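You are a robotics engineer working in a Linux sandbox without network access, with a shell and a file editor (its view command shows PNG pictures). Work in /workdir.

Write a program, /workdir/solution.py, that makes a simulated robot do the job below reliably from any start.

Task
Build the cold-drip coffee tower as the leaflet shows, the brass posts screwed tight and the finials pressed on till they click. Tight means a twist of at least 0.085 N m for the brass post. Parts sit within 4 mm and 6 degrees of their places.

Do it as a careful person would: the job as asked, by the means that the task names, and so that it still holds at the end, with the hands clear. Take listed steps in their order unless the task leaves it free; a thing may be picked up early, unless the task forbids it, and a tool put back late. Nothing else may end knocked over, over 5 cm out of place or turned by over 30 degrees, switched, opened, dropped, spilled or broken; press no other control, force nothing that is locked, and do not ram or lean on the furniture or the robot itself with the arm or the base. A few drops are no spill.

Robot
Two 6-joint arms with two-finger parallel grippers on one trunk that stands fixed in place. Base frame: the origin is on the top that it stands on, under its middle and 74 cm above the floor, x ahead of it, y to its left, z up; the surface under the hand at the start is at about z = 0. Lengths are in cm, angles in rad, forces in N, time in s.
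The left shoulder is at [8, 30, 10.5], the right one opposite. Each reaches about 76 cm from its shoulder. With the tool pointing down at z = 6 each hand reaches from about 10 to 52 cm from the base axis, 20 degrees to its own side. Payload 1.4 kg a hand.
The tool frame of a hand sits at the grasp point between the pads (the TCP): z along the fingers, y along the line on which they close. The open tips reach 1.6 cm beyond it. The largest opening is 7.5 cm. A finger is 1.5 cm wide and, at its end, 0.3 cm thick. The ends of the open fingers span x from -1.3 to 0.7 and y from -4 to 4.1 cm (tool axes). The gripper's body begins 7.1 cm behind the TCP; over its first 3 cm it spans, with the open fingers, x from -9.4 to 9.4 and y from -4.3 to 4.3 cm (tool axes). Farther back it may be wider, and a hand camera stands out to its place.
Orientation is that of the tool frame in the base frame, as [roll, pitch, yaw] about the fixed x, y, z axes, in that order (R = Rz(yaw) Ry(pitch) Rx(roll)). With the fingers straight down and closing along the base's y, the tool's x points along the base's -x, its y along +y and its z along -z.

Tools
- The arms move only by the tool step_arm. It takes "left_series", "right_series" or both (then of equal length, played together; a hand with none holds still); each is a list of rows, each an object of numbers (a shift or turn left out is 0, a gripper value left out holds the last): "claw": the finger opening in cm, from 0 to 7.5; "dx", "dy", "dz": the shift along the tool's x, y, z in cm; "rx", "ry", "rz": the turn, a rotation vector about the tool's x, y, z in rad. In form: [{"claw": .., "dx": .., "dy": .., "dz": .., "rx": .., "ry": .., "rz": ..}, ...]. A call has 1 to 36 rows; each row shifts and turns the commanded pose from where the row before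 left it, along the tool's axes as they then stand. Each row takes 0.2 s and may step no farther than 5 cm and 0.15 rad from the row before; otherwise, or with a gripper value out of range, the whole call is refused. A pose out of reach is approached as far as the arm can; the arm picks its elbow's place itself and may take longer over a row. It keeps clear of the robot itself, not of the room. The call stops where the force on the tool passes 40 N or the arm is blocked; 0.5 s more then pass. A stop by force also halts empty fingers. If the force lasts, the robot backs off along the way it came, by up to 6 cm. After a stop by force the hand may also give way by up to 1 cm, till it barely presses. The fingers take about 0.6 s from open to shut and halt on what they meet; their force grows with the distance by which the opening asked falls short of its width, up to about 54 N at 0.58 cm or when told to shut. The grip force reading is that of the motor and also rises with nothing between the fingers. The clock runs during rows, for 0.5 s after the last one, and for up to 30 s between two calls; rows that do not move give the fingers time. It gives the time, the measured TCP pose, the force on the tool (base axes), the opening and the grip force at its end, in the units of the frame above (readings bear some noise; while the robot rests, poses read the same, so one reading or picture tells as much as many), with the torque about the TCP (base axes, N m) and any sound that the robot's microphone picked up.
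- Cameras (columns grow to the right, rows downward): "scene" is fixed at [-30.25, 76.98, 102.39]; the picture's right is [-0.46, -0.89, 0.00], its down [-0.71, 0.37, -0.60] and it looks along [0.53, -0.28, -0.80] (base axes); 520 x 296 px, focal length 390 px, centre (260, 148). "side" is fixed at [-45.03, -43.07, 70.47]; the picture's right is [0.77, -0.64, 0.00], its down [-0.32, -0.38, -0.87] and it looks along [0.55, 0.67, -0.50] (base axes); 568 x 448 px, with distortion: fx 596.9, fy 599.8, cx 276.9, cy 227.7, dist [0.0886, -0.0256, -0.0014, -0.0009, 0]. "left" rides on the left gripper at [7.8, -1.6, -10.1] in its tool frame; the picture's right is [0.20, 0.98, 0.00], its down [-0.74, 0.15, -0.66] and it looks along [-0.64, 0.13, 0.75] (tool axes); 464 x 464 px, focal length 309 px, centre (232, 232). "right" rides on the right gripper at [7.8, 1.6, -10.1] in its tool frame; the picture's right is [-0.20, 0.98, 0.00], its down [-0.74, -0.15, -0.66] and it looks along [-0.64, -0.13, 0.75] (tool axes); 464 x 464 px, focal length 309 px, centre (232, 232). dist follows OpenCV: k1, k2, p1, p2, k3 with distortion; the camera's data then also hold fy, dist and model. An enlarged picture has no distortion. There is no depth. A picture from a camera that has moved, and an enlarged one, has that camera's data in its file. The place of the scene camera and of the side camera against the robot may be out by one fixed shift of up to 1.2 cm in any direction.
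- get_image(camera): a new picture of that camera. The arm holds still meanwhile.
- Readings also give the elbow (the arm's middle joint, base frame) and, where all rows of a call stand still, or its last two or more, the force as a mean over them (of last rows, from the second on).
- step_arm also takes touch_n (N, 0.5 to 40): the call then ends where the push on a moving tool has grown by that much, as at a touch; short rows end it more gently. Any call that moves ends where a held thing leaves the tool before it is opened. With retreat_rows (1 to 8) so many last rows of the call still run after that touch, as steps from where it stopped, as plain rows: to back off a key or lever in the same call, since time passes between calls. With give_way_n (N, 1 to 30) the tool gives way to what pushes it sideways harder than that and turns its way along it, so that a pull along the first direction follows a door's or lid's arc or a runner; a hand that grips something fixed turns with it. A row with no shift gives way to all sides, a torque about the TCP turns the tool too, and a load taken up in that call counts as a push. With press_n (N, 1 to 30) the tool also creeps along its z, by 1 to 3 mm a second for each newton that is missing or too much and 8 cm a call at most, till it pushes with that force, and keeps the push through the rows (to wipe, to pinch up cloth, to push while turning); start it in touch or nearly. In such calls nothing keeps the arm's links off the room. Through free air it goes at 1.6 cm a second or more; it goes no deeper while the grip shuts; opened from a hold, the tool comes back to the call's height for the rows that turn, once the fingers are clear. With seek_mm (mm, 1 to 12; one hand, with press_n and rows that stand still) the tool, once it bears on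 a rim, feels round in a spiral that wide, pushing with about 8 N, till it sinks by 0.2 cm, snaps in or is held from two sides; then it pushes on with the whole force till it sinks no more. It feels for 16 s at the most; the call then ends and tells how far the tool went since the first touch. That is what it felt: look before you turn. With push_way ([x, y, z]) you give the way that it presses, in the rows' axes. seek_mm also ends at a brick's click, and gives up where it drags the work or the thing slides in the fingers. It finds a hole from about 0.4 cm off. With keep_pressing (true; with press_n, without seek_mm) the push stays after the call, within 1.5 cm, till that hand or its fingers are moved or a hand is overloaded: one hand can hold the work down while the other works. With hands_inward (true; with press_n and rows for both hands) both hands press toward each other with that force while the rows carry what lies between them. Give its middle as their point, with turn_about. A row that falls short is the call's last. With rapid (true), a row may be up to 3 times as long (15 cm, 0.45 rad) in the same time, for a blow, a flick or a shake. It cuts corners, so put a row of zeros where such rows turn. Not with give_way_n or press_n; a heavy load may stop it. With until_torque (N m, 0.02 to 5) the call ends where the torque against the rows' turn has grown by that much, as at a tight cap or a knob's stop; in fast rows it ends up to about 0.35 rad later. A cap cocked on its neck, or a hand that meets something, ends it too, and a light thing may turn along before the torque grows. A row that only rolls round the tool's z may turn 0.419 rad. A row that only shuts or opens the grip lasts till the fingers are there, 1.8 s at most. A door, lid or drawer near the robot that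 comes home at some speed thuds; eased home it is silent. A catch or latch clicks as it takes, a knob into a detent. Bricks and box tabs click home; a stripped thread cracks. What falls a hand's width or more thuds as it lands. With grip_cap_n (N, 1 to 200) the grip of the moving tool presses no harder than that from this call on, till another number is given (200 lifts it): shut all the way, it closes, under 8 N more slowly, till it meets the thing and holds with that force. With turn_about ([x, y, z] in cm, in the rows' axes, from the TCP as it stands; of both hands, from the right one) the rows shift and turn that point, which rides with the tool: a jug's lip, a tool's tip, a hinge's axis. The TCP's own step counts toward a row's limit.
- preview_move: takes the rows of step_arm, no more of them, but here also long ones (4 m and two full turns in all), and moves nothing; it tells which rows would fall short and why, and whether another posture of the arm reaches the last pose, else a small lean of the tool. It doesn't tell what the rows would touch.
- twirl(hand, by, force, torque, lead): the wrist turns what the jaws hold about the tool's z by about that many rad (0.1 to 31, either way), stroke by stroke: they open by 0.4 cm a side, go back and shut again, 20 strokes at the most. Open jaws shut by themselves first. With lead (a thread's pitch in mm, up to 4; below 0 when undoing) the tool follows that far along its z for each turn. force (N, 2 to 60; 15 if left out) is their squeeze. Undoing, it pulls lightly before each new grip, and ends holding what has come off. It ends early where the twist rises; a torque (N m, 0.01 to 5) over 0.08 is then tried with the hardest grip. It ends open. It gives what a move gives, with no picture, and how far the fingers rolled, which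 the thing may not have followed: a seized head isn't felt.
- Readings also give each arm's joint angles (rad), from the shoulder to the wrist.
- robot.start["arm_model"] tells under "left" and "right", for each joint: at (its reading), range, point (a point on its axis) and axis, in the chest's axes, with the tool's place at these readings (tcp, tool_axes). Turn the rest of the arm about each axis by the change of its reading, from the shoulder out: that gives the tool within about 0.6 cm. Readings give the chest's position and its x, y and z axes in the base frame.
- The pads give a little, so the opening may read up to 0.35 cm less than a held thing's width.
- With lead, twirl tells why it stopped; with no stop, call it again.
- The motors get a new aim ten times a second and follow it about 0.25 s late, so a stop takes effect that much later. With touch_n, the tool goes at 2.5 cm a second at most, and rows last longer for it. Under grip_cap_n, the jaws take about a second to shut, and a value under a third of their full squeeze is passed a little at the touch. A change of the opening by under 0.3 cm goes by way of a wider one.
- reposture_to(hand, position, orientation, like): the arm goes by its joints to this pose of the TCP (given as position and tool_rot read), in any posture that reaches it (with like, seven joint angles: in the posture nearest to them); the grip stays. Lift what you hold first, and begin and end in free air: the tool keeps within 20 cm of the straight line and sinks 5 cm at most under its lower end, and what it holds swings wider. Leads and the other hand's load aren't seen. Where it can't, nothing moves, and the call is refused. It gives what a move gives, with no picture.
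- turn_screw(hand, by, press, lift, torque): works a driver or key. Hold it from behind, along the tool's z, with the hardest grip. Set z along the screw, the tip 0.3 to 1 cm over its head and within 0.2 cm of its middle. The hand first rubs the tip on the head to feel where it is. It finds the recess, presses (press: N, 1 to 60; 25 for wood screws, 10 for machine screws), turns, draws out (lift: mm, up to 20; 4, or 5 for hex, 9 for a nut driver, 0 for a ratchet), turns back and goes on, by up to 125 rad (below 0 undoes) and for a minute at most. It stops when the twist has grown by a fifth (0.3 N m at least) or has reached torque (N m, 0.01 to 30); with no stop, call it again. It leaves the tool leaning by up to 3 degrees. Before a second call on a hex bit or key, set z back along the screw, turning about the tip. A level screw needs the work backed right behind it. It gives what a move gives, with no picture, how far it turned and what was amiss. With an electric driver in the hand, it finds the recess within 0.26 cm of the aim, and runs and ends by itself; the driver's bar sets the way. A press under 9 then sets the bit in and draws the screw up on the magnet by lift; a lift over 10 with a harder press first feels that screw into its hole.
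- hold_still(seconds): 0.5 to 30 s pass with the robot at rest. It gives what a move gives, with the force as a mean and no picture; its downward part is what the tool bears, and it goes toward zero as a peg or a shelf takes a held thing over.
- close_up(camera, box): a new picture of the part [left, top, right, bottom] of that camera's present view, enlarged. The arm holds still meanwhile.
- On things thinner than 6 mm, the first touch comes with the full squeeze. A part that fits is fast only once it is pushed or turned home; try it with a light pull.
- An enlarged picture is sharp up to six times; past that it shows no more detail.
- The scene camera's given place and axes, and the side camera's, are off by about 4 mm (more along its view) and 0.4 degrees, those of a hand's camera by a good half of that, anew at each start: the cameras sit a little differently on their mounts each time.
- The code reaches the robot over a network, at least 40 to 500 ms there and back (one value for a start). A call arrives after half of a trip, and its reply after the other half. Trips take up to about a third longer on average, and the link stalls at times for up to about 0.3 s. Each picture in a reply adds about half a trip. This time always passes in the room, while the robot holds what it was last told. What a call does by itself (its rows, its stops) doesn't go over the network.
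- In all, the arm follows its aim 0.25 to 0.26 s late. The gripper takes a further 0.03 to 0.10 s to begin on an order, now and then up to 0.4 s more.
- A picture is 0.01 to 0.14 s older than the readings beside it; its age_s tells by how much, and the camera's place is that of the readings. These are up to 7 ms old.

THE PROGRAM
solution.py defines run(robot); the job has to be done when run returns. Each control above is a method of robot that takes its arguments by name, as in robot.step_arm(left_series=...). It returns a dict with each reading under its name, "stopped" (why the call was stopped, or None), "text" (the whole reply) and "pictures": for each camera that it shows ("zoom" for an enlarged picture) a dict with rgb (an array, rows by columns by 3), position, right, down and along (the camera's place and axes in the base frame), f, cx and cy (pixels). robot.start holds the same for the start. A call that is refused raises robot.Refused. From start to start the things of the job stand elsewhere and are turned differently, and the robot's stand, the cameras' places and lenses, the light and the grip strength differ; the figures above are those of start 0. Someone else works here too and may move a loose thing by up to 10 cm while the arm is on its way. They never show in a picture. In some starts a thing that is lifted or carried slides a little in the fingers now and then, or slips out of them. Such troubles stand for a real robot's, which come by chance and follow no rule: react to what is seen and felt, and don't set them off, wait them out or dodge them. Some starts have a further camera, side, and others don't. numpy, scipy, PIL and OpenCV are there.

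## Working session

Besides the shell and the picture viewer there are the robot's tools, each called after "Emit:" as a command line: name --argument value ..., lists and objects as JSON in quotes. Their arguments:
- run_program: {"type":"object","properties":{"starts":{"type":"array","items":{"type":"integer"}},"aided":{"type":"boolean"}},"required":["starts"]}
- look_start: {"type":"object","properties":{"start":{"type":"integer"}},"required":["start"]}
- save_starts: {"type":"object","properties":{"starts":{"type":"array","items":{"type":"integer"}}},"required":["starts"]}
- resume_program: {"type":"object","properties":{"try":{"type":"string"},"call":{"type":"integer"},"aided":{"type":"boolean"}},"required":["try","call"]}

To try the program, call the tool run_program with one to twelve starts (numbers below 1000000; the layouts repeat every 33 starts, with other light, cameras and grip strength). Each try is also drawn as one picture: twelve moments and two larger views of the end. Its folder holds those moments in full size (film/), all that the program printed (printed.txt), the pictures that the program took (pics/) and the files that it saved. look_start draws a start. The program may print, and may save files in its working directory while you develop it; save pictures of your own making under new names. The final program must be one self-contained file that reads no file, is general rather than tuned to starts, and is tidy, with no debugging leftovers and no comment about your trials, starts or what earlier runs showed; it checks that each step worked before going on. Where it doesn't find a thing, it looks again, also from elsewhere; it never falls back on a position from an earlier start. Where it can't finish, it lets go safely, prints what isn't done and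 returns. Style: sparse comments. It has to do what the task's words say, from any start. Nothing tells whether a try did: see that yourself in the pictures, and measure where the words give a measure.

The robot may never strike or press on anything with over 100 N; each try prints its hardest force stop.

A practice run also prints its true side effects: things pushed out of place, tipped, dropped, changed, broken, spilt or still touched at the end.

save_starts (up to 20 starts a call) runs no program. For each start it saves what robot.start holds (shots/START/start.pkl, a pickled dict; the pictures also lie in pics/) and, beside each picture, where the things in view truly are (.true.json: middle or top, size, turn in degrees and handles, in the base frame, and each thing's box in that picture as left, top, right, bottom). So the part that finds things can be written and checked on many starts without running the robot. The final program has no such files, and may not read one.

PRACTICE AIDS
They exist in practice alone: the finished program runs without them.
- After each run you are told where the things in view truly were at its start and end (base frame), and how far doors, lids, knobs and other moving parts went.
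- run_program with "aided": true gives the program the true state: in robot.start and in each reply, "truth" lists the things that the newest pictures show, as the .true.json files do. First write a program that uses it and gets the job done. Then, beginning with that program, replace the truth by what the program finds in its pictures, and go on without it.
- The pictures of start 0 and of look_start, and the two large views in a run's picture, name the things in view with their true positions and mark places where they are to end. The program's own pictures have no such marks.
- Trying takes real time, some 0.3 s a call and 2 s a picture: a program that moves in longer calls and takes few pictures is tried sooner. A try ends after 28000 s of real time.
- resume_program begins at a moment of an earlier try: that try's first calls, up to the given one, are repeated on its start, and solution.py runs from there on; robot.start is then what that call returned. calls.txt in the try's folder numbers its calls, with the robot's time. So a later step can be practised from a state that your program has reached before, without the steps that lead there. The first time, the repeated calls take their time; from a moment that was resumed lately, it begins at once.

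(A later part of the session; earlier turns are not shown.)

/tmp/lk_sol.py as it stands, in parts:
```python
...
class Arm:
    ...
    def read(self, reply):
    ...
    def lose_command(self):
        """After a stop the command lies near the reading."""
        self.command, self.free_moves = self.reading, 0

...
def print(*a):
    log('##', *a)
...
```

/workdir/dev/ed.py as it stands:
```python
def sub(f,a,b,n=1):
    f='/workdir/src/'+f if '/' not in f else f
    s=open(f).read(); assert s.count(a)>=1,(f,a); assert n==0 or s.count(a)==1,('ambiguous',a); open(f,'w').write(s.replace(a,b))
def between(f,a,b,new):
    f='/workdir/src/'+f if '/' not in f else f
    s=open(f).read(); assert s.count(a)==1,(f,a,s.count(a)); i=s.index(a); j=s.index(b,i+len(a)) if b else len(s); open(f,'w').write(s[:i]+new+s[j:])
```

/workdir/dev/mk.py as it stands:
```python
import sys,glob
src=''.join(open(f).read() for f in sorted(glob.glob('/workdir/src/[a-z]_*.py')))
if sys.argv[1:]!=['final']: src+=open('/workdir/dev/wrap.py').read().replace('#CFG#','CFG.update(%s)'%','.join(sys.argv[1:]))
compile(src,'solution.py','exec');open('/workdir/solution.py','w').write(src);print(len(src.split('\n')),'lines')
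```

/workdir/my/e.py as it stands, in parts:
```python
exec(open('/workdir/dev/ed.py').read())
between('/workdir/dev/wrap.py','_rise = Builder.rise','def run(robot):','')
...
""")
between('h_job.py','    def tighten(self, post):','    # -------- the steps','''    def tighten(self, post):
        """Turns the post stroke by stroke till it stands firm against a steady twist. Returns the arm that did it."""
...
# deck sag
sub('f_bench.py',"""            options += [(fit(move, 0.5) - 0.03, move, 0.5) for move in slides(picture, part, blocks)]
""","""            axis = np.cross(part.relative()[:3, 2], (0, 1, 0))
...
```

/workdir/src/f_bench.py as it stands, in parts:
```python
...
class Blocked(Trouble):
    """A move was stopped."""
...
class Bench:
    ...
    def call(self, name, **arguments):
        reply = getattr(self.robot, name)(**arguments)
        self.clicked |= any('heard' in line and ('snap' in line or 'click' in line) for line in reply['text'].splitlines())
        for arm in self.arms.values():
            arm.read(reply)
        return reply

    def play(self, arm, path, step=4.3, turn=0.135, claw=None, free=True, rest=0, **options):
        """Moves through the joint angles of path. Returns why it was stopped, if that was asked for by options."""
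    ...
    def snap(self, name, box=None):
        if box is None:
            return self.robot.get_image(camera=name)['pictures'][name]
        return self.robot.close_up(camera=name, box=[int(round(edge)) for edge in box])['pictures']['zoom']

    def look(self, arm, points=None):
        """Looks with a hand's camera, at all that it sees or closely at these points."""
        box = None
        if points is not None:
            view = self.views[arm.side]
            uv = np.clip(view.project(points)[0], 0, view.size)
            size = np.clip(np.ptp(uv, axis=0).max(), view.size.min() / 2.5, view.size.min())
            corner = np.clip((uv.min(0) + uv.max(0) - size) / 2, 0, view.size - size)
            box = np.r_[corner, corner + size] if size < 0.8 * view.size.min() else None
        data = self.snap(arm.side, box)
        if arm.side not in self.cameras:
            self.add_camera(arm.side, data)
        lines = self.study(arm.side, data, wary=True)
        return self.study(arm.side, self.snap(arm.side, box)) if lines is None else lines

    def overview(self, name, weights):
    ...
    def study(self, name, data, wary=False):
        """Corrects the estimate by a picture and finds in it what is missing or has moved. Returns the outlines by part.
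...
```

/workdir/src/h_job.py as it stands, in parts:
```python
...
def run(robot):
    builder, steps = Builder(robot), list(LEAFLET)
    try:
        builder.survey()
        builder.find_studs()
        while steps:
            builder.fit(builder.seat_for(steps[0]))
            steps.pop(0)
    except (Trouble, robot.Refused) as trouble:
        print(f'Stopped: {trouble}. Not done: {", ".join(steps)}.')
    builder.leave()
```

```bash
cd /workdir && cat src/e_plan.py src/g_grip.py
```

```text
# ---------------------------------------------------------------- keeping clear

def surface(kind):
    rings = []
    for x, y, z0, z1, r0, r1, bore, _ in SHAPES[kind]:
        wall = [(r0 + (r1 - r0) * u, z0 + (z1 - z0) * u) for u in np.linspace(0, 1, int(z1 - z0 + 1.9))]
        top = [(r, z1) for r in np.arange(bore, r1 - 0.2, 1.3)]
        rings += [np.c_[[x, y] + circle(r, n), np.full(n, z)] for r, z in wall + top for n in [int(6 * r + 5)]]
    return np.vstack(rings)


def hull_of(kind):
    return Block([(*p, z) for s in SHAPES[kind] for z in s[2:4] for p in s[:2] + circle(s[4] * 1.02, 16)])


SURFACE, HULL = {kind: surface(kind) for kind in SHAPES}, {kind: hull_of(kind) for kind in SHAPES}
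PLATES = np.array([(x, y * s, 0.5) for x in range(2, 10) for y in range(20, 41) for s in (1, -1)], float)
MAST_BALLS = np.array([(*p, z, 0.9) for r, z in ((4.7, 1), (4.7, 2.5), (4.7, 4), (3.6, 6), (2.6, 8)) for p in circle(r, 22)]
                      + [(*p, 3.0) for p in np.linspace((1, 0, 8), (-16, 0, 55), 40)] + [(*p, 2.5) for p in MAST[2].samples])
PROBES = np.array([(0, 0, 8), (9, 0, -11), (-9, 0, -7), (0, 7, 0), (0, -7, 0)], float)
FOLDED = np.array([0, -0.15, -0.85, 1.25, 0, 0])
PARKS = [np.array([swing, *fold, 0, 0]) for swing in np.arange(-105, 106, 15) * DEG
         for fold in (FOLDED[1:4], (-0.2, -0.2, 1.4), (-0.3, 0.15, 1.4), (-0.6, 0.2, 1.3))]
ROOMY, FAR, CRUISE = 1.8, 5.0, 7.4


def robot_points(blocks):
    return np.vstack([apply(M, block.samples) for block, M in blocks])


class Space:
    """What one arm has to keep clear of: the things, the table, the rest of the robot and the fence."""

    def __init__(self, arm, things, robot, fence, spare, daring):
        self.arm, self.side, self.spare = arm, arm.side, spare
        self.fence, self.girth = fence - (0, 0, daring), 5 - 0.25 * daring
        self.points = np.vstack([things, robot, MAST_BALLS[:, :3]])
        self.radii = np.r_[np.zeros(len(things)), np.full(len(robot), 2.0), MAST_BALLS[:, 3]]
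        self.squares = (self.points ** 2).sum(1)
        self.stand, self.offsets = arm.errors(links(arm.side, arm.q))
        self.to_arm = inverse(self.stand)

    def frames(self, q):
        return [self.stand @ M for M in links(self.side, q + self.offsets)]

    def aim(self, M):
        q = joints_for(self.side, self.to_arm @ M)
        return None if q is None or leeway(q - self.offsets) < self.spare else q - self.offsets

    def body(self, q):
        """Points on the moving pieces of the arm."""
        pieces = arm_blocks(self.side, self.frames(q), OPEN)
        return robot_points(pieces[:-4] + pieces[-3:])

    def rooms(self, q, width, load=None, ground=0.0):
        """How far the arm and its load, a (kind, pose in the tool's frame), are from things, fence and ground."""
        frames = self.frames(q)
        pieces = arm_blocks(self.side, frames, width)
        hand = pieces[:-4] + ([(HULL[load[0]], frames[6] @ load[1])] if load else [])
        pieces, least = hand + pieces[-3:], FAR
        corners = [apply(M, block.corners) for block, M in pieces]
        beyond = (np.vstack(corners)[:, :2] @ self.fence[:, :2].T + self.fence[:, 2]).max()
        own = np.vstack([self.arm.foot - np.outer(range(-2, 10, 2), UP), apply(frames[1], np.outer(range(4, 28, 3), UP))])
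        centres = np.array([M[:3, :3] @ block.centre + M[:3, 3] for block, M in pieces])
        squares = self.squares - 2 * centres @ self.points.T + (centres ** 2).sum(1)[:, None]
        for k, (block, M) in enumerate(pieces):
            near = np.flatnonzero(squares[k] < (block.radius + least + 3) ** 2)
            if len(near):
                least = min(least, (block.distance((self.points[near] - M[:3, 3]) @ M[:3, :3]) - self.radii[near]).min())
            if k < len(hand):
                least = min(least, block.distance((own - M[:3, 3]) @ M[:3, :3]).min() - self.girth)
        return np.array([least, 6.5 - beyond, np.vstack(corners[:-3] + corners[-1:])[:, 2].min() - ground])

    def clearance(self, *posture):
        return self.rooms(*posture).min()

    def column(self, M, pivot, heights, plumb):
        """Tool poses and joint angles straight up from M. Above plumb the tool may lean about pivot to stay in reach."""
        way, lean = [], 0.0
        for height in heights:
            while (q := self.aim(pose := raised(about(pivot, -lean * M[:3, 1]) @ M, height))) is None:
                lean += 3 * DEG
                if height <= plumb or lean > 40 * DEG:
                    return None
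            way.append((pose, q))
        return way

    def route(self, goal, width, load=None, ground=0.0):
        """A clear path from where the arm stands, as a list of joint angles, or None."""
        def probes(q):
            return apply(links(self.side, q)[6], PROBES)

        def gap(a, b):
            return norm(a - b, axis=-1).max(-1)

        def spare(q):
            if leeway(q) < min(leeway(start) - 0.02, 0) or any(travel(q, bad) < berth for bad, berth in refused):
                return -1
            needed = np.full(3, ROOMY)
            for rooms, p in ends:
                away = gap(probes(q), p)
                needed = np.minimum(needed, np.maximum(rooms + 0.15 * away, np.minimum(rooms + (0.6 * away, 0, 0), 0.4)) - 0.3)
            return (self.rooms(q, width, load, ground) - needed).min()

        def free(a, b):
            length = sum(itertools.starmap(gap, itertools.pairwise(probes(q) for q in np.linspace(a, b, 5)))) + 1e-6
            if length > 8 and spare((a + b) / 2) < 0:
                return False
            u = 0.5 / length
            while u < 1:
                room = spare(a + u * (b - a))
                if room < 0:
                    return False
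                u += (room + 0.9) / length
            return True

        def shortened(path):
            for i, j in sorted(itertools.combinations(range(len(path)), 2), key=lambda pair: pair[0] - pair[1]):
                if j > i + 1 and free(path[i], path[j]):
                    return shortened(path[:i + 1] + path[j:])
            return path

        start = self.arm.q
        refused = [(bad, min(0.2, 0.8 * travel(start, bad), 0.8 * travel(goal, bad))) for bad in self.arm.refused]
        ends = [(self.rooms(q, width, load, ground), probes(q)) for q in (start, goal)]
        if ends[1][0][0] < 0:
            return None
        if free(start, goal):
            return [start, goal]
        rng, trees = np.random.default_rng(0), [[[start]], [[goal]]]
        for turn in range(700):
            tree, other = trees[turn % 2], trees[1 - turn % 2]
            stem = tree[rng.integers(len(tree))] if turn % 3 else [start + rng.random() * (goal - start)]
            q = self.near(stem[-1], rng, 3 + 14 * rng.random())
            if q is None or spare(q) < 0.2:
                continue
            stem = min(tree, key=lambda path: travel(path[-1], q))
            if free(stem[-1], q):
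                tree.append(stem + [q])
                link = min(other, key=lambda path: travel(path[-1], q))
                if free(q, link[-1]):
                    path = tree[-1] + link[::-1]
                    return shortened(path[::-1] if turn % 2 else path)
        return None

    def near(self, q, rng, distance):
        """A random pose near that of q, mostly higher up and nearer to the foot."""
        M = self.frames(q)[6]
        inward = unit((self.arm.foot - M[:3, 3]) * [1, 1, 0])
        shift = distance * (0.55 * rng.normal(size=3) + 0.6 * UP + 0.3 * inward)
        M = at(shift) @ about(M[:3, 3], UP * rng.normal() * distance * 0.025) @ M
        way = self.column(about(M[:3, 3], M[:3, 1] * rng.normal() * distance * 0.015) @ M, M[:3, 3], [0], -1)
        return way and way[0][1]


def leeway(q):
    """How far the joints are from their limits, from a stretched arm and from postures where two axes fall in line."""
    pitch = q[1] + q[2]
    wrist = 2 + UPPER_ARM * np.sin(q[1]) + FOREARM @ (np.cos(pitch), 0, np.sin(pitch)) + WRIST * np.cos(pitch + q[3])
    return min(slack(q), (wrist - 5.8) / 20, 1.41 - abs(q[4]), 0.7 * (q[2] + 1.23))


def travel(a, b):
    return norm((a - b) * [1.3, 1.3, 1, 0.7, 0.6, 0.5])


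def paced(side, path, step, turn):
    """Joint angles, one for each row, at most step cm and turn rad apart and slower where a leg begins and ends.

    Each leg of the path is given by its end or by all of its points."""
    rows, last = [], path[0]
    for leg in path[1:]:
        leg = np.vstack([last, leg]) if np.ndim(leg) == 2 else np.linspace(last, leg, 9)
        poses = [links(side, q)[6] for q in leg]
        steps = [max(norm(B[:3, 3] - A[:3, 3]) / step, norm(rotvec(A[:3, :3].T @ B[:3, :3])) / turn, 1e-6)
                 for A, B in itertools.pairwise(poses)]
        total = sum(steps)
        shares = np.r_[0.5, np.ones(int(total)), 0.5, 0.2] if total > 0.6 else np.ones(1)
        marks = np.cumsum(shares) / shares.sum() * total
        rows += list(np.array([np.interp(marks, np.r_[0, np.cumsum(steps)], angles) for angles in leg.T]).T)
        last = leg[-1]
    return rows


# ---------------------------------------------------------------- grips and places

# the height of the fingertips over the part's bottom, and its width between them
GRIPS = {
    'brass': (6.4, 1.7), 'black': (6.4, 1.7), 'valve': (7.55, 0.98), 'finial': (0.45, 1.8), 'filter': (2.85, 1.08),
    'collar': (0.8, 5.6), 'spreader': (0.8, 4.8), 'lid': (0.8, 5.8), 'beaker': (6.2, 5.6), 'narrow': (3.7, 4.8),
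    'wide': (4.3, 5.8), 'deck': (0.15, 5.2),
}
# heights over the seat: where the part enters something, where it is let go, where it is free; and how far the fingers open
SEATS = {
    'brass': ([0.82], 0, 6.7, 1.6), 'beaker': ([1.15], 0, 14.0, 0.9), 'collar': ([0.7], 0, 7.3, 0.9),
    'deck': ([2.6], 0, 4.6, 2.0), 'narrow': ([1.55], 0, 5.0, 1.6), 'filter': ([4.8], 0.8, 6.6, 0.6),
    'spreader': ([0.7], 0, 2.8, 1.4), 'black': ([1.6], 0, 6.0, 1.4), 'finial': ([1.2], 0.2, 3.3, 1.4),
    'wide': ([1.62], 0, 5.0, 1.4), 'valve': ([1.7], 0, 7.9, 1.4), 'lid': ([3.2, 0.7], 0, 4.8, 1.4),
}
# how far from its bottom a lying part is held
WAISTS = {'brass': 6.2, 'black': 6.2, 'valve': 8.25, 'finial': 1.2, 'filter': 3.15, 'beaker': 4.6, 'narrow': 4.2, 'wide': 4.5}
TIPS = [(-0.6, 0, 1.6), (0.7, 0, 1.6)]
LEANS = np.array([-32, -24, -16, -8, 0, 4, 10, 16, 22, 28, 34, 40, 45, 50, 56]) * DEG
HEADINGS = np.arange(0, 360, 6) * DEG
HOVER, THREAD, TOUCH, LAG, TIGHT = 0.45, 0.33, 8, 0.4, 2.5
FIRM = 0.16  # N m: the twist that is asked for, and the joints' friction on top of it
# where a part is tried, one after the other: ahead of its seat, to the left of it, and turned
SHIFTS = np.array([(0, 0, 0), (0, 0, 0), (0.15, 0, 0.025), (-0.15, 0, -0.025), (0.08, 0.14, -0.025), (0.08, -0.14, 0.025),
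                   (0.3, 0, 0), (-0.3, 0, 0)])
BEYOND = {'narrow': 0.06, 'filter': 0.13, 'wide': 0.04}  # how much too far ahead these appear in the fingers


def grip_of(kind, lean, side=0):
    """The tool's pose in the frame of the part. A deck is held by its rim and its middle hole, on either side."""
    M = hand_pose((0, 0, 0), 0, lean)
    return at((-apply(M, PINCH)[0], 4.5 * side, GRIPS[kind][0] - apply(M, TIPS)[:, 2].min())) @ M


def grips_of(kind):
    if kind == 'deck':
        return [(lean, grip_of(kind, lean, side)) for lean in LEANS[LEANS >= 0] for side in (1, -1)]
    return [(lean, grip_of(kind, lean)) for lean in LEANS]


def lying_grips(kind):
    """The grips on a part that lies with its top ahead of the hand or behind it."""
    grips = []
    for lean, tilt in itertools.product(np.array([-44, -34, -20, 0, 20, 32, 42, 50]) * DEG, (LYING[kind], -LYING[kind])):
        rest, M = frame(ry(tilt), UP * lift_of(kind, abs(tilt))), hand_pose((0, 0, 0), 0, lean)
        x, _, z = apply(rest, UP * WAISTS[kind])
        if kind != 'filter' or -85 * DEG < lean + tilt < 125 * DEG:  # else the fingers meet its disc
            grips.append((lean, inverse(rest) @ at((x - apply(M, PINCH)[0], 0, max(0.4 * z, z - 1.2) - apply(M, TIPS)[:, 2].min())) @ M))
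    return grips


def levelled(grip):
    return frame(rz(-heading_of(grip))) @ grip


class Place:
    """Where a part rests, given in a parent's frame, and the way up from there. A lying part's top points to yaw."""

    def __init__(self, kind, parent, offset, way=None, tilt=0.0, yaw=None):
        self.kind, self.parent, self.offset, self.tilt, self.yaw = kind, parent, np.array(offset, float), tilt, yaw
        self.entries, self.floor, self.top, gap = self.way = way or SEATS[kind]
        self.opening, self.plumb, self.lift = min(GRIPS[kind][1] + gap, OPEN), self.entries[0] + HOVER + 0.1, lift_of(kind, tilt)

    def point(self):
        M = self.parent.pose() if self.parent else np.eye(4)
        mouth = apply(M, self.offset + UP * (0 if self.tilt else self.entries[-1]))
        return np.r_[mouth[:2], max(apply(M, self.offset)[2], self.lift)]

    def headings(self, grip, wanted):
        return wanted if self.yaw is None else np.array([self.yaw + np.pi * (levelled(grip)[0, 2] < 0)])

    def holding(self, point, heading, grip):
        """The pose of the tool that holds the part at that point."""
        grip = levelled(grip)
        return frame(rz(heading) @ ry(np.copysign(self.tilt, grip[0, 2])), point) @ grip

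    def heights(self):
        stages = np.linspace(self.floor, self.plumb, int(self.plumb / 2) + 2), np.linspace(self.plumb, self.top, int(self.top / 2) + 2)
        return np.r_[stages[0], stages[1][1:]]


def open_way(kind, z, depth):
    """The way up from a place that is not on the tower."""
    return [depth], 0, max(CRUISE + ROOMY - z, HEIGHT[kind] - GRIPS[kind][0] + ROOMY), 2.4


def place_of(part):
    M = part.pose()
    if lies(M):
        return Place(part.kind, part, (0, 0, 0), open_way(part.kind, 0, 0.3), tilt_of(M), np.arctan2(M[1, 2], M[0, 2]))
    depth = 1.7 if RADIUS[part.kind] < 1 and M[2, 3] > 0.5 else 0.3
    return Place(part.kind, part, (0, 0, 0), part.way or open_way(part.kind, M[2, 3], depth))


class Station:
    """One way for a hand to hold a part at a place and to rise from it."""

    def __init__(self, space, place, heading, grip, point=None, whim=0.0):
        self.space, self.arm, self.place, self.grip, self.heights = space, space.arm, place, grip, place.heights()
        self.heading, self.point = place.headings(grip, [heading])[0], place.point() if point is None else point
        point, M = self.point, place.holding(self.point, self.heading, grip)
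        self.way, self.cost = space.column(M, point, self.heights, place.plumb), np.inf
        if self.way:
            self.poses, self.top = [pose for pose, _ in self.way], self.way[-1][1]
            q = self.way[0][1]
            self.leeway = min(leeway(q) for height, (_, q) in zip(self.heights, self.way) if height <= place.plumb)
            self.flaws = (self.leeway < 0.08) + 2 * sum(any(travel(q, bad) < 0.25 for _, q in self.way) for bad in self.arm.refused)
            self.cost = (5 * max(0.2 - self.leeway, 0) + 0.25 * (q[4] ** 2 + q[5] ** 2) + (norm((point - self.arm.foot)[:2]) / 50) ** 2
                         + norm(rotvec(M[:3, :3].T @ self.poses[-1][:3, :3])) + TIGHT * self.flaws + whim)
            if place.kind == 'finial' and place.way is SEATS['finial']:
                self.cost += 20 * max(0.06 - slack(pushing(q, space.frames(q), point, 18)), 0)

    def rooms(self):
        rooms = []
        for height, (_, q) in zip(self.heights, self.way or []):
            load = (self.place.kind, inverse(self.grip)) if height > self.place.plumb + 0.5 else None
            rooms.append(self.space.clearance(q, self.place.opening, load))
            if rooms[-1] < -0.1:
                break
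        return np.array(rooms or [-1])

    def price(self):
        """The cost, with that of passing close to things."""
        least, short = self.rooms.min(), np.maximum(1.4 - self.rooms, 0) ** 2
        return self.cost + 2 * short.mean() + 2 * short.max() + TIGHT * (least < 0.3) if least > 0.05 else np.inf

    def pose_at(self, height):
        k = np.interp(height, self.heights, range(len(self.heights)))
        return between(self.poses[int(k)], self.poses[int(np.ceil(k))], k % 1)

    def tight(self):
        return self.flaws > 0 or self.rooms.min() < 0.3


def stations(space, place, grip, headings, whim):
    """Those that are in reach, by their number among the headings."""
    point, headings = place.point(), place.headings(grip, headings)
    facing = (np.abs(wrap(headings - bearing(space.side, point))) < 2.3) & (norm(point - space.arm.foot) < 80)
    found = {k: Station(space, place, headings[k], grip, point, whim()) for k in np.flatnonzero(facing)}
    return {k: station for k, station in found.items() if station.way}


def best_of(group, limit=np.inf):
    """The station with the least price, if that is under the limit."""
    best = None
    for station in sorted(group, key=lambda station: station.cost):
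        if station.cost < limit and station.price < limit:
            best, limit = station, station.price
    return best


def best_pair(options):
    """Of (extra cost, stations to take at, stations to set down at) options, the cheapest two stations, or None."""
    best, least = None, np.inf
    options = [(extra + min(s.cost for s in starts), extra, starts, ends) for extra, starts, ends in options if starts and ends]
    for bound, extra, starts, ends in sorted(options, key=lambda option: option[0] + min(s.cost for s in option[3])):
        end = best_of(ends, least - bound)
        start = end and best_of(starts, least - extra - end.price)
        if start:
            best, least = (start, end), extra + start.price + end.price
    return best
```

```bash
cd /workdir && cp -r src src_bak_030 && python - <<'E'
exec(open('/workdir/dev/ed.py').read())
sub('f_bench.py','''        reply = getattr(self.robot, name)(**arguments)
        self.clicked |=''','''        try:
            reply = getattr(self.robot, name)(**arguments)
        except self.robot.Refused as refusal:
            for arm in self.arms.values():
                arm.lose_command()
            raise Blocked(f'a move was refused: {refusal}') from refusal
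        self.clicked |=''')
sub('f_bench.py','''        return self.study(arm.side, self.snap(arm.side, box)) if lines is None else lines
''','''        if lines is None:  # a stretched arm may still be swaying
            self.call('hold_still', seconds=3)
            lines = self.study(arm.side, self.snap(arm.side, box))
        return lines
''')
sub('h_job.py','''    except (Trouble, robot.Refused) as trouble:
        print(f'Stopped: {trouble}. Not done: {", ".join(steps)}.')
''','''    except Exception as trouble:
        print(f'Stopped: {trouble}. Not done: {", ".join(steps)}.')
''')
E
python dev/mk.py final; cat src/a_geom.py | head -150
```

```text
2331 lines
"""Builds the cold-drip coffee tower.

Every part is a known solid of revolution. One Kalman filter holds the poses of the parts, the cameras and the
errors of both arms, and is corrected by matching the parts' outlines to edges in the pictures. Each part is
looked at, gripped, lined up by sight over its seat, set down by feel and checked. Lengths are in cm.
"""
import contextlib
import copy
import functools
import itertools

import cv2
import numpy as np
from numpy.linalg import norm
from scipy.linalg import block_diag
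from scipy.optimize import linear_sum_assignment
from scipy.spatial import ConvexHull, KDTree
from scipy.spatial.transform import Rotation

DEG = np.pi / 180
UP = np.array([0.0, 0.0, 1.0])


# ---------------------------------------------------------------- rigid motions

def rot(vector):
    return cv2.Rodrigues(np.array(vector, float))[0]


def rotvec(R):
    return Rotation.from_matrix(R).as_rotvec()


def rx(a):
    c, s = np.cos(a), np.sin(a)
    return np.array([[1, 0, 0], [0, c, -s], [0, s, c]])


def ry(a):
    c, s = np.cos(a), np.sin(a)
    return np.array([[c, 0, s], [0, 1, 0], [-s, 0, c]])


def rz(a):
    c, s = np.cos(a), np.sin(a)
    return np.array([[c, -s, 0], [s, c, 0], [0, 0, 1]])


def frame(R=np.eye(3), p=(0, 0, 0)):
    M = np.eye(4)
    M[:3, :3], M[:3, 3] = R, p
    return M


def at(p, yaw=0.0):
    return frame(rz(yaw), p)


def inverse(M):
    return frame(M[:3, :3].T, -M[:3, :3].T @ M[:3, 3])


def apply(M, X):
    return np.asarray(X, float) @ M[:3, :3].T + M[:3, 3]


def raised(M, height):
    return frame(M[:3, :3], M[:3, 3] + UP * height)


def about(point, vector):
    R = rot(vector)
    return frame(R, point - R @ point)


def between(A, B, u):
    return frame(A[:3, :3] @ rot(u * rotvec(A[:3, :3].T @ B[:3, :3])), A[:3, 3] + u * (B[:3, 3] - A[:3, 3]))


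def skew(p):
    return np.array([[0, -p[2], p[1]], [p[2], 0, -p[0]], [-p[1], p[0], 0]])


def adjoint(M):
    """Carries a small motion (shift, turn) from the frame M to the frame that M is given in."""
    A = np.zeros((6, 6))
    A[:3, :3] = A[3:, 3:] = M[:3, :3]
    A[:3, 3:] = skew(M[:3, 3]) @ M[:3, :3]
    return A


def wrap(angle, period=2 * np.pi):
    return (angle + period / 2) % period - period / 2


def yaw_of(M):
    return np.arctan2(M[1, 0], M[0, 0])


def tilt_of(M):
    return np.arccos(np.clip(M[2, 2], -1, 1))


def lies(M):
    return tilt_of(M) > 60 * DEG


def unit(v):
    return v / (norm(v, axis=-1, keepdims=True) + 1e-12)


def circle(radius, count):
    a = np.arange(count) * 2 * np.pi / count
    return radius * np.c_[np.cos(a), np.sin(a)]


# ---------------------------------------------------------------- the arms

SIDES = {'left': 1, 'right': -1}
WRIST_TO_TOOL = np.array([[0, 0, 1.0], [0, 1, 0], [-1, 0, 0]])
TCP_OFFSET = np.array([4.4, 0, 16.63])
UPPER_ARM, FOREARM, WRIST = 26.4, np.array([24.5, 0, 6.0]), 7.4
LIMITS = np.array([[-2.58, 2.58], [-1.535, 2.059], [-1.535, 1.483], [-1.535, 1.535], [-1.535, 1.535], [-2.059, 2.059]])
OPEN, PINCH = 7.5, (-0.1, 0, 0.8)


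def foot_of(side):
    return np.array([6, 30.0 * SIDES[side], 10.5])


def links(side, q):
    """The frames of the six joints and of the tool."""
    turns = (rz(q[0]), ry(q[1]), ry(q[2]), ry(q[3]), rz(q[4]), rx(q[5]), WRIST_TO_TOOL)
    shifts = (foot_of(side), (2, 0, 0), (0, 0, UPPER_ARM), FOREARM, (WRIST, 0, 0), (0, 0, 0), WRIST_TO_TOOL @ TCP_OFFSET)
    return list(itertools.accumulate(map(frame, turns, shifts), np.matmul))


def joint_twists(frames):
    axes = np.array([M[:3, k] for M, k in zip(frames, (2, 1, 1, 1, 2, 0))])
    return np.c_[np.cross([M[:3, 3] for M in frames[:6]], axes), axes].T


def joints_for(side, M):
    """The joint angles that put the tool at M, or None."""
    w = M[:3, 3] - M[:3, :3] @ TCP_OFFSET - foot_of(side)
    swing = np.arctan2(w[1], w[0])
    N = rz(-swing) @ M[:3, :3] @ WRIST_TO_TOOL.T
    pitch = np.arctan2(-N[2, 0], N[0, 0])
    u, v = np.hypot(w[0], w[1]) - 2 - WRIST * np.cos(pitch), w[2] + WRIST * np.sin(pitch)
    d = np.hypot(u, v)
```

```bash
cd /workdir && sed -n 150,340p src/a_geom.py; cat src/d_see.py
```

```text
    d = np.hypot(u, v)
    c = (UPPER_ARM ** 2 + d * d - FOREARM @ FOREARM) / (2 * UPPER_ARM * d)
    if abs(c) > 1:
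        return None
    shoulder = np.arctan2(u, v) - np.arccos(c)
    fore = np.arctan2(UPPER_ARM * np.cos(shoulder) - v, u - UPPER_ARM * np.sin(shoulder)) + np.arctan2(FOREARM[2], FOREARM[0])
    return np.array([swing, shoulder, fore - shoulder, pitch - fore, np.arcsin(np.clip(N[1, 0], -1, 1)),
                     np.arctan2(-N[1, 2], N[1, 1])])


def slack(q):
    return -1.0 if q is None else min((q - LIMITS[:, 0]).min(), (LIMITS[:, 1] - q).min())


def hand_pose(p, heading, lean):
    """The tool at p with its closing line level and its fingers leaning towards heading."""
    return frame(rz(heading) @ ry(np.pi / 2 - lean) @ WRIST_TO_TOOL, p)


def heading_of(M):
    return np.arctan2(-M[0, 1], M[1, 1])


def bearing(side, p):
    return np.arctan2(*(np.asarray(p)[:2] - foot_of(side)[:2])[::-1])


class Block:
    """A convex piece of the robot or the room."""

    def __init__(self, corners):
        self.corners = np.array(corners, float)
        hull = ConvexHull(self.corners)
        self.corners, self.planes = self.corners[hull.vertices], np.unique(np.round(hull.equations, 5), axis=0)
        self.centre = (self.corners.min(0) + self.corners.max(0)) / 2
        self.radius = norm(self.corners - self.centre, axis=1).max()
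        edges = np.vstack([np.linspace(*hull.points[face[[k, k - 1]]], 20) for face in hull.simplices for k in range(3)])
        self.samples = edges[np.unique(np.round(edges / 2.5), axis=0, return_index=True)[1]]

    def distance(self, X):
        return (X @ self.planes[:, :3].T + self.planes[:, 3]).max(1)

    def hides(self, X, eye, margin):
        a = X @ self.planes[:, :3].T + self.planes[:, 3] - margin
        b = self.planes[:, :3] @ eye + self.planes[:, 3] - margin
        if b.max() < 1:
            return np.zeros(len(X), bool)
        with np.errstate(all='ignore'):
            t = a / (a - b)
        enter, leave = np.where(a > 0, t, 0).max(1), np.where(b > 0, t, 1).min(1)
        return (enter < leave) & ~((a > 0) & (b > 0)).any(1)


def box(x, y, z):
    return list(itertools.product(x, y, z))


def rod(a, b, radius):
    a, b = np.array(a, float), np.array(b, float)
    across = np.linalg.svd((b - a)[None])[2][1:]
    return [p + r for p in (a, b) for r in circle(radius * 1.05, 8) @ across]


def finger(sign):
    tip, waist, root = box((-0.6, 0.7), (0, 0.3), [1.6]), box((-3.2, 0.7), (0, 0.8), [-1.1]), box((-8.6, 0.7), (0.1, 2.7), [-6.3])
    return [Block(np.array(piece) * [1, sign, 1]) for piece in (tip + waist, waist + root)]


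FINGERS = {1: finger(1), -1: finger(-1)}
PALM = [Block(box((-9.4, 1.0), (-4.8, 4.8), (-9.0, -6.3))), Block(rod((-4.4, 0, -9), (-4.4, 0, -20), 3.4))]
HAND_CAMERA = {side: [Block(box((7.3, 10.2), (-1.6 * s - 1.4, -1.6 * s + 1.4), (-12.7, -9.7))),
                      Block(rod((0, 0, -9), (8.7, -1.6 * s, -11.6), 0.9))] for side, s in SIDES.items()}
LINK_BLOCKS = [Block(rod((0, 0, -10.4), (1, 0, 3.6), 4.8)), Block(box((-3.6, 3.6), (-4.2, 4.2), (0, 30))),
               Block(box((-3.5, 8), (-4.2, 4.2), (-3.6, 8.5)) + box([27.5], (-3.6, 3.6), (2.8, 9.4))),
               Block(box((-2, 11), (-4.2, 4.2), (-3.4, 3.6)) + box((3.5, 11), (-3.2, 3.2), [10]))]


def arm_blocks(side, frames, width):
    """The pieces of an arm, each with its frame."""
    tool = frames[6]
    pieces = [(block, tool @ at((0, sign * width / 2, 0))) for sign in (1, -1) for block in FINGERS[sign]]
    return pieces + [(block, tool) for block in PALM + HAND_CAMERA[side]] + list(zip(LINK_BLOCKS, frames))


MAST = [Block(rod((0, 0, 0), (0, 0, 9), 5.4)), Block(rod((1, 0, 8), (-16, 0, 55), 2.6)), Block(box((-19, -6), (-6, 6), (54, 68)))]


# ---------------------------------------------------------------- the parts

def solid(z0, z1, r0, r1=None, bore=0.0, edges='bts', xy=(0, 0)):
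    """A frustum. Its edges that show: b bottom, t top, s sides, i top of the bore, j bottom of the bore."""
    return (*xy, z0, z1, r0, r0 if r1 is None else r1, bore, edges)


def post(shoulder, top):
    return [solid(0.02, shoulder, 0.84), solid(shoulder, top - 0.43, 0.396, edges='s'), solid(top - 0.43, top, 0.4, 0.23, edges='ts')]


def cap(radius, bore):
    return [solid(0, 0.7, radius - 0.515, radius - 0.33, bore=bore, edges='bs'), solid(0.7, 1.68, radius, bore=bore, edges='btsi')]


def footed_glass(radius, foot, height):
    return [solid(0.06, 0.3, 1.772, 1.9, edges='b'), solid(0.3, foot, 1.9, edges='s'),
            solid(foot, height, radius, bore=radius - 0.25, edges='btsi')]


BOLTS = circle(5.5, 3)
RACK = [(kind, (x, y, 0.8)) for kind, y in (('brass', -2.8), ('black', 2.8)) for x in (-8.75, -3.25, 2.25)] + [('valve', (8.75, 0, 1.1))]
SHAPES = {
    'base': [solid(0, 1.21, 8.58, edges='b'), solid(1.21, 2.39, 8.58, bore=2.92, edges='btsi')]
    + [solid(2.4, 3.55, 0.29, edges='s', xy=xy) for xy in BOLTS],
    'deck': [solid(0, 1.0, 6.995, bore=2.01, edges='btsij')] + [solid(1.0, 1.0, 0.48, edges='t', xy=xy) for xy in BOLTS],
    'brass': post(9.2, 11.8),
    'black': post(8.8, 11.0),
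    'valve': [solid(0, 1.7, 0.3, edges='s'), solid(1.7, 2.13, 0.888, edges='bt'), solid(2.15, 7.5, 0.26, edges='s'),
              solid(7.5, 9.0, 0.49, edges='bs'), solid(9.0, 9.4, 0.49, 0.3, edges='ts')],
    'finial': [solid(0, 1.55, 0.893, edges='bs'), solid(1.55, 2.2, 0.9, 0.51, edges='ts')],
    'beaker': [solid(0.17, 7.4, 2.797, bore=2.55, edges='btsi')],
    'narrow': footed_glass(2.39, 1.7, 6.6),
    'wide': footed_glass(2.894, 1.76, 7.2),
    'collar': cap(2.78, 1.2),
    'spreader': cap(2.385, 0.3),
    'lid': cap(2.88, 0.735),
    'filter': [solid(0.09, 0.36, 1.98, edges='bt'), solid(0.36, 2.6, 0.296, edges='s'), solid(2.6, 3.7, 0.538)],
    'rack': [solid(0, 0.8, 3.4, xy=(x, y)) for x in (-8.75, -3.25, 2.25, 8.75) for y in (-2.8, 2.8)] + [solid(0.8, 2.8, 1.2, xy=(8.75, 0))],
}
GLASSES = ('beaker', 'narrow', 'wide')
HEIGHT = {kind: max(s[3] for s in shape) for kind, shape in SHAPES.items()}
RADIUS = {kind: max(s[4] for s in shape) for kind, shape in SHAPES.items()}
LYING = {'valve': 93.4 * DEG, 'filter': 113.2 * DEG, **dict.fromkeys(('brass', 'black', 'finial', *GLASSES), 90 * DEG)}


def lift_of(kind, tilt):
    """The height of a part's origin when it is tilted and touches the table."""
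    return max(r * np.sin(tilt) - z * np.cos(tilt) for s in SHAPES[kind] for z, r in zip(s[2:4], s[4:6]))


def outline(kind, eye, focal, gap):
    """Points on the edges that a part shows to the eye (in its own frame), and the edges' directions there."""
    points, ways = [], []
    for x, y, z0, z1, r0, r1, bore, edges in SHAPES[kind]:
        d = eye - [x, y, (z0 + z1) / 2]
        per_cm, level = focal / norm(d) / gap, np.hypot(d[0], d[1])
        for edge in edges:
            if edge == 's':
                cosine = ((r0 + r1) / 2 + (r1 - r0) / (z1 - z0) * d[2]) / level
                if abs(cosine) > 0.95:
                    continue
                count = int(np.clip((z1 - z0) * per_cm * level / norm(d), 1, 40))
                u = (np.arange(count)[:, None] + 0.5) / count * 0.9 + 0.05
                for a in np.arctan2(d[1], d[0]) + np.array([-1, 1]) * np.arccos(cosine):
                    low = np.array([x + r0 * np.cos(a), y + r0 * np.sin(a), z0])
                    way = np.array([x + r1 * np.cos(a), y + r1 * np.sin(a), z1]) - low
                    points.append(low + u * way)
                    ways.append(np.tile(unit(way), (count, 1)))
            else:
                r, z = {'b': (r0, z0), 't': (r1, z1), 'i': (bore, z1), 'j': (bore, z0)}[edge]
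                ring = circle(1, int(np.clip(6.3 * r * per_cm, 6, 140)))
                points.append(np.c_[[x, y] + r * ring, np.full(len(ring), z)])
                ways.append(np.c_[-ring[:, 1], ring[:, 0], np.zeros(len(ring))])
    return np.vstack(points), np.vstack(ways)


def hidden_by(kind, X, eye, margin=0.03):
    """Which points the part hides from the eye (all in its own frame)."""
    hidden, D = np.zeros(len(X), bool), eye - X
    for x, y, z0, z1, r0, r1, bore, _ in SHAPES[kind]:
        if z1 == z0:
            continue
        P, r = X[:, :2] - [x, y], min(r0, r1) - margin
        with np.errstate(all='ignore'):
            ta, tb = (z0 + margin - X[:, 2]) / D[:, 2], (z1 - margin - X[:, 2]) / D[:, 2]
            a, b = (D[:, :2] ** 2).sum(1), (P * D[:, :2]).sum(1)
            root = np.sqrt(b * b - a * ((P * P).sum(1) - r * r))
            enter = np.maximum(np.maximum(np.minimum(ta, tb), (-b - root) / a), 0)
            leave = np.minimum(np.minimum(np.maximum(ta, tb), (-b + root) / a), 1)
            through = enter < leave
            if bore:
                ends = [norm(P + D[:, :2] * t[:, None], axis=1) for t in (enter, leave)]
                through &= np.maximum(*ends) > bore + margin
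        hidden |= through
    return hidden


def on_silhouette(kind, X, way, eye):
    aside = 0.15 * unit(np.cross(way, X - eye))
    return ~(hidden_by(kind, 2 * (X + aside) - eye, eye) & hidden_by(kind, 2 * (X - aside) - eye, eye))


# ---------------------------------------------------------------- finding things

# log(red / green), log(blue / green) and log(green), each against the table's: the mean and the spread
GLASS, STEEL = ((-0.11, 0.01, -0.28), (0.05, 0.07, 0.35)), ((0.01, -0.08, -0.25), (0.06, 0.16, 0.55))
BRASS, WALNUT = ((0.36, -1.4, -0.55), (0.18, 0.45, 0.45)), ((0.43, -0.48, -0.6), (0.13, 0.16, 0.45))
COLOURS = {
    'base': WALNUT, 'deck': WALNUT, 'brass': BRASS, 'valve': BRASS, 'finial': BRASS, 'filter': STEEL, 'spreader': STEEL,
    'beaker': GLASS, 'narrow': GLASS, 'wide': GLASS, 'lid': ((0.24, -0.44, -0.07), (0.08, 0.14, 0.3)),
    'black': ((0.05, -0.05, -1.8), (0.25, 0.25, 0.5)), 'collar': ((0.03, -0.05, -1.1), (0.1, 0.18, 0.55)),
}
STANDS_AT = {'deck': 1.4, **{kind: place[2] for kind, place in RACK}}
STEP, CELL = 0.3, 16
CORNER = np.array([-10.0, -72.0])
CELLS = np.array(list(itertools.product(range(18), range(35))))
SPOTS = np.c_[CORNER + (CELLS + 0.5) * CELL * STEP, np.full(len(CELLS), 1.0)]
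REACHED = (SPOTS[:, 0] > -5) & (np.min([norm(SPOTS[:, :2] - foot_of(side)[:2], axis=1) for side in SIDES], 0) < 68)


def tint(rgb):
    logs = np.log(rgb + 6)
    return np.stack([logs[..., 0] - logs[..., 1], logs[..., 2] - logs[..., 1], logs[..., 1]], -1)


def unhidden(X, eye, blocks, margin):
    clear = np.ones(len(X), bool)
    for block, M in blocks:
        A = inverse(M)
        clear[clear] = ~block.hides(apply(A, X[clear]), apply(A, eye), margin)
    return clear


def inner_points(kind):
    _, _, z0, z1, r, _, bore, _ = max(SHAPES[kind], key=lambda s: s[4] * (s[3] - s[2] + s[4] + s[6]))
    if kind == 'valve':
        return np.outer([2, 3.5, 5, 6.5, 7.9, 8.6], UP)
    if z1 - z0 > r:
        return np.c_[circle(0.3 * r, 8), np.linspace(z0, z1, 10)[1:-1]]
    return np.c_[circle((r + max(bore, 0.3 * r)) / 2, 8), np.full(8, z1)]


def standing(z):
    return [at(UP * z)]


def lying(kind):
    """The poses in which a part may lie with its middle over the origin."""
    M = frame(ry(LYING[kind]), (-np.sin(LYING[kind]) * HEIGHT[kind] / 2, 0, lift_of(kind, LYING[kind])))
    return [frame(rz(yaw)) @ M for yaw in np.arange(0, 360, 4 if HEIGHT[kind] > 8 else 10) * DEG]


def peaks(scores, poses, count):
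    """The best scores that stand out from their neighbours, each with its pose."""
    best = scores.max(0)
    index = np.argwhere((best > 0.25) & (best == cv2.dilate(best, np.ones((9, 9)))))
    index = index[np.argsort(-best[tuple(index.T)])[:count]]
    return [(best[i, j], at((*(CORNER + (i * STEP, j * STEP)), 0)) @ poses[np.argmax(scores[:, i, j])]) for i, j in index]


class Scan:
    """How well a part, at each point of the table, fits one picture."""

    def __init__(self, picture, blocks, table):
        self.picture, self.C = picture, picture.camera.pose()
        eye = self.C[:3, 3]
        pixels = np.stack(np.meshgrid(*[np.arange(0, n, 6) + 3.0 for n in picture.size]), -1)
        clear = unhidden(picture.on_plane(pixels.reshape(-1, 2), 1.0), eye, blocks, 0.2).reshape(pixels.shape[:2])
        self.clear = np.kron(clear, np.ones((6, 6), bool))[:picture.size[1], :picture.size[0]] & picture.known
        self.clear[[0, -1]] = self.clear[:, [0, -1]] = False
        uv, depth = picture.project(SPOTS, self.C)
        reach = 4 * picture.focal[0] / np.maximum(depth, 5)
        near = (np.abs(uv - picture.size / 2) < picture.size / 2 + reach[:, None]).all(1)
        self.shown, self.tints = near & (depth > 5) & (depth < 0.3 * picture.focal[0]), tint(picture.smooth) - table

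    def likeness(self, kind, x, y):
        mean, sigma = np.float32(COLOURS[kind])
        return np.exp(-0.3 * (((self.tints[y, x] - mean) / sigma) ** 2).sum(-1))

    def pixels(self, places, offsets):
        K = np.c_[np.diag(self.picture.focal), self.picture.centre]
        K = np.vstack([K, UP]) @ self.C[:3, :3].T
        h = np.float32(K @ (places - self.C[:3, 3]).T)[:, :, None] + np.float32(K @ offsets.T)[:, None]
        depth = np.maximum(h[2], 1)
        return [np.clip(h[k] / depth, 0, self.picture.size[k] - 1).astype(int) for k in (0, 1)]

    def colour(self, kind, places, offsets):
        x, y = self.pixels(places, offsets)
        seen = self.clear[y, x]
        return (self.likeness(kind, x, y) * seen).sum(1) / np.maximum(seen.sum(1), 0.6 * seen.shape[1])

    def scores(self, kind, poses, cells=REACHED):
        scores = np.zeros((len(poses), *(CELLS.max(0) + 1) * CELL), np.float32)
        grid, inner = np.array(list(itertools.product(range(CELL), repeat=2))), [apply(M, inner_points(kind)) for M in poses]
        for cell in CELLS[cells & self.shown]:
            index = cell * CELL + grid
            places = np.c_[CORNER + index * STEP, np.zeros(len(index))]
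            if len(poses) > 1 and self.colour(kind, places, apply(poses[0], [UP * HEIGHT[kind] / 2])).max() < 0.15:
                continue
            for layer, M, offsets in zip(scores, poses, inner):
                colour = self.colour(kind, places, offsets)
                likely = colour > 0.2
                if likely.any():
                    layer[tuple(index[likely].T)] = self.edges(kind, places[likely], M) * np.sqrt(colour[likely])
        return scores

    def edges(self, kind, places, M):
        middle = places.mean(0)
        eye = apply(inverse(M), self.C[:3, 3] - middle)
        X, way = outline(kind, eye, norm(eye), 0.12 * max(RADIUS[kind], 2) + 0.1)
        shown = ~hidden_by(kind, X, eye) & (norm(X[:, :2], axis=1) > 6 if RADIUS[kind] > 6 else True)
        X, way = apply(M, X[shown]), way[shown] @ M[:3, :3].T
        along = self.picture.project(middle + X + 0.01 * way, self.C)[0] - self.picture.project(middle + X, self.C)[0]
        scale = 2 ** int(np.clip(np.log2(STEP * self.picture.focal[0] / norm(eye) / 1.6), 0, 2))
        maps = self.picture.edge_maps(scale)
        x, y = self.pixels(places, X)
        seen = self.clear[y, x]
        strength = maps[direction_bin(along[:, ::-1] * [-1, 1]), np.minimum(y // scale, maps.shape[1] - 1),
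                        np.minimum(x // scale, maps.shape[2] - 1)]
        return (strength * seen).sum(1) / np.maximum(seen.sum(1), 0.75 * len(X))

    def rack_poses(self, members):
        """The best fitting pose of the rack with these (kind, place) on it."""
        scores = {kind: self.scores(kind, standing(STANDS_AT[kind])) for kind in {kind for kind, _ in members}}
        maps = {kind: cv2.dilate(layers[0], np.ones((2, 2))) for kind, layers in scores.items()}
        poses = np.array([peak @ at((0, 0, 0), yaw) @ at((-place[0], -place[1], 0)) for kind, place in members
                          for _, peak in peaks(scores[kind], standing(0), 4) for yaw in np.arange(0, 360, 2) * DEG])
        if not len(poses):
            return []
        total = 0
        for kind, place in members:
            index = np.round(((poses @ np.r_[place, 1])[:, :2] - CORNER) / STEP).astype(int)
            total = total + maps[kind][tuple(np.clip(index, 0, np.array(maps[kind].shape) - 1).T)]
        return [poses[np.argmax(total)]] if total.max() > 0.25 * len(members) else []
```

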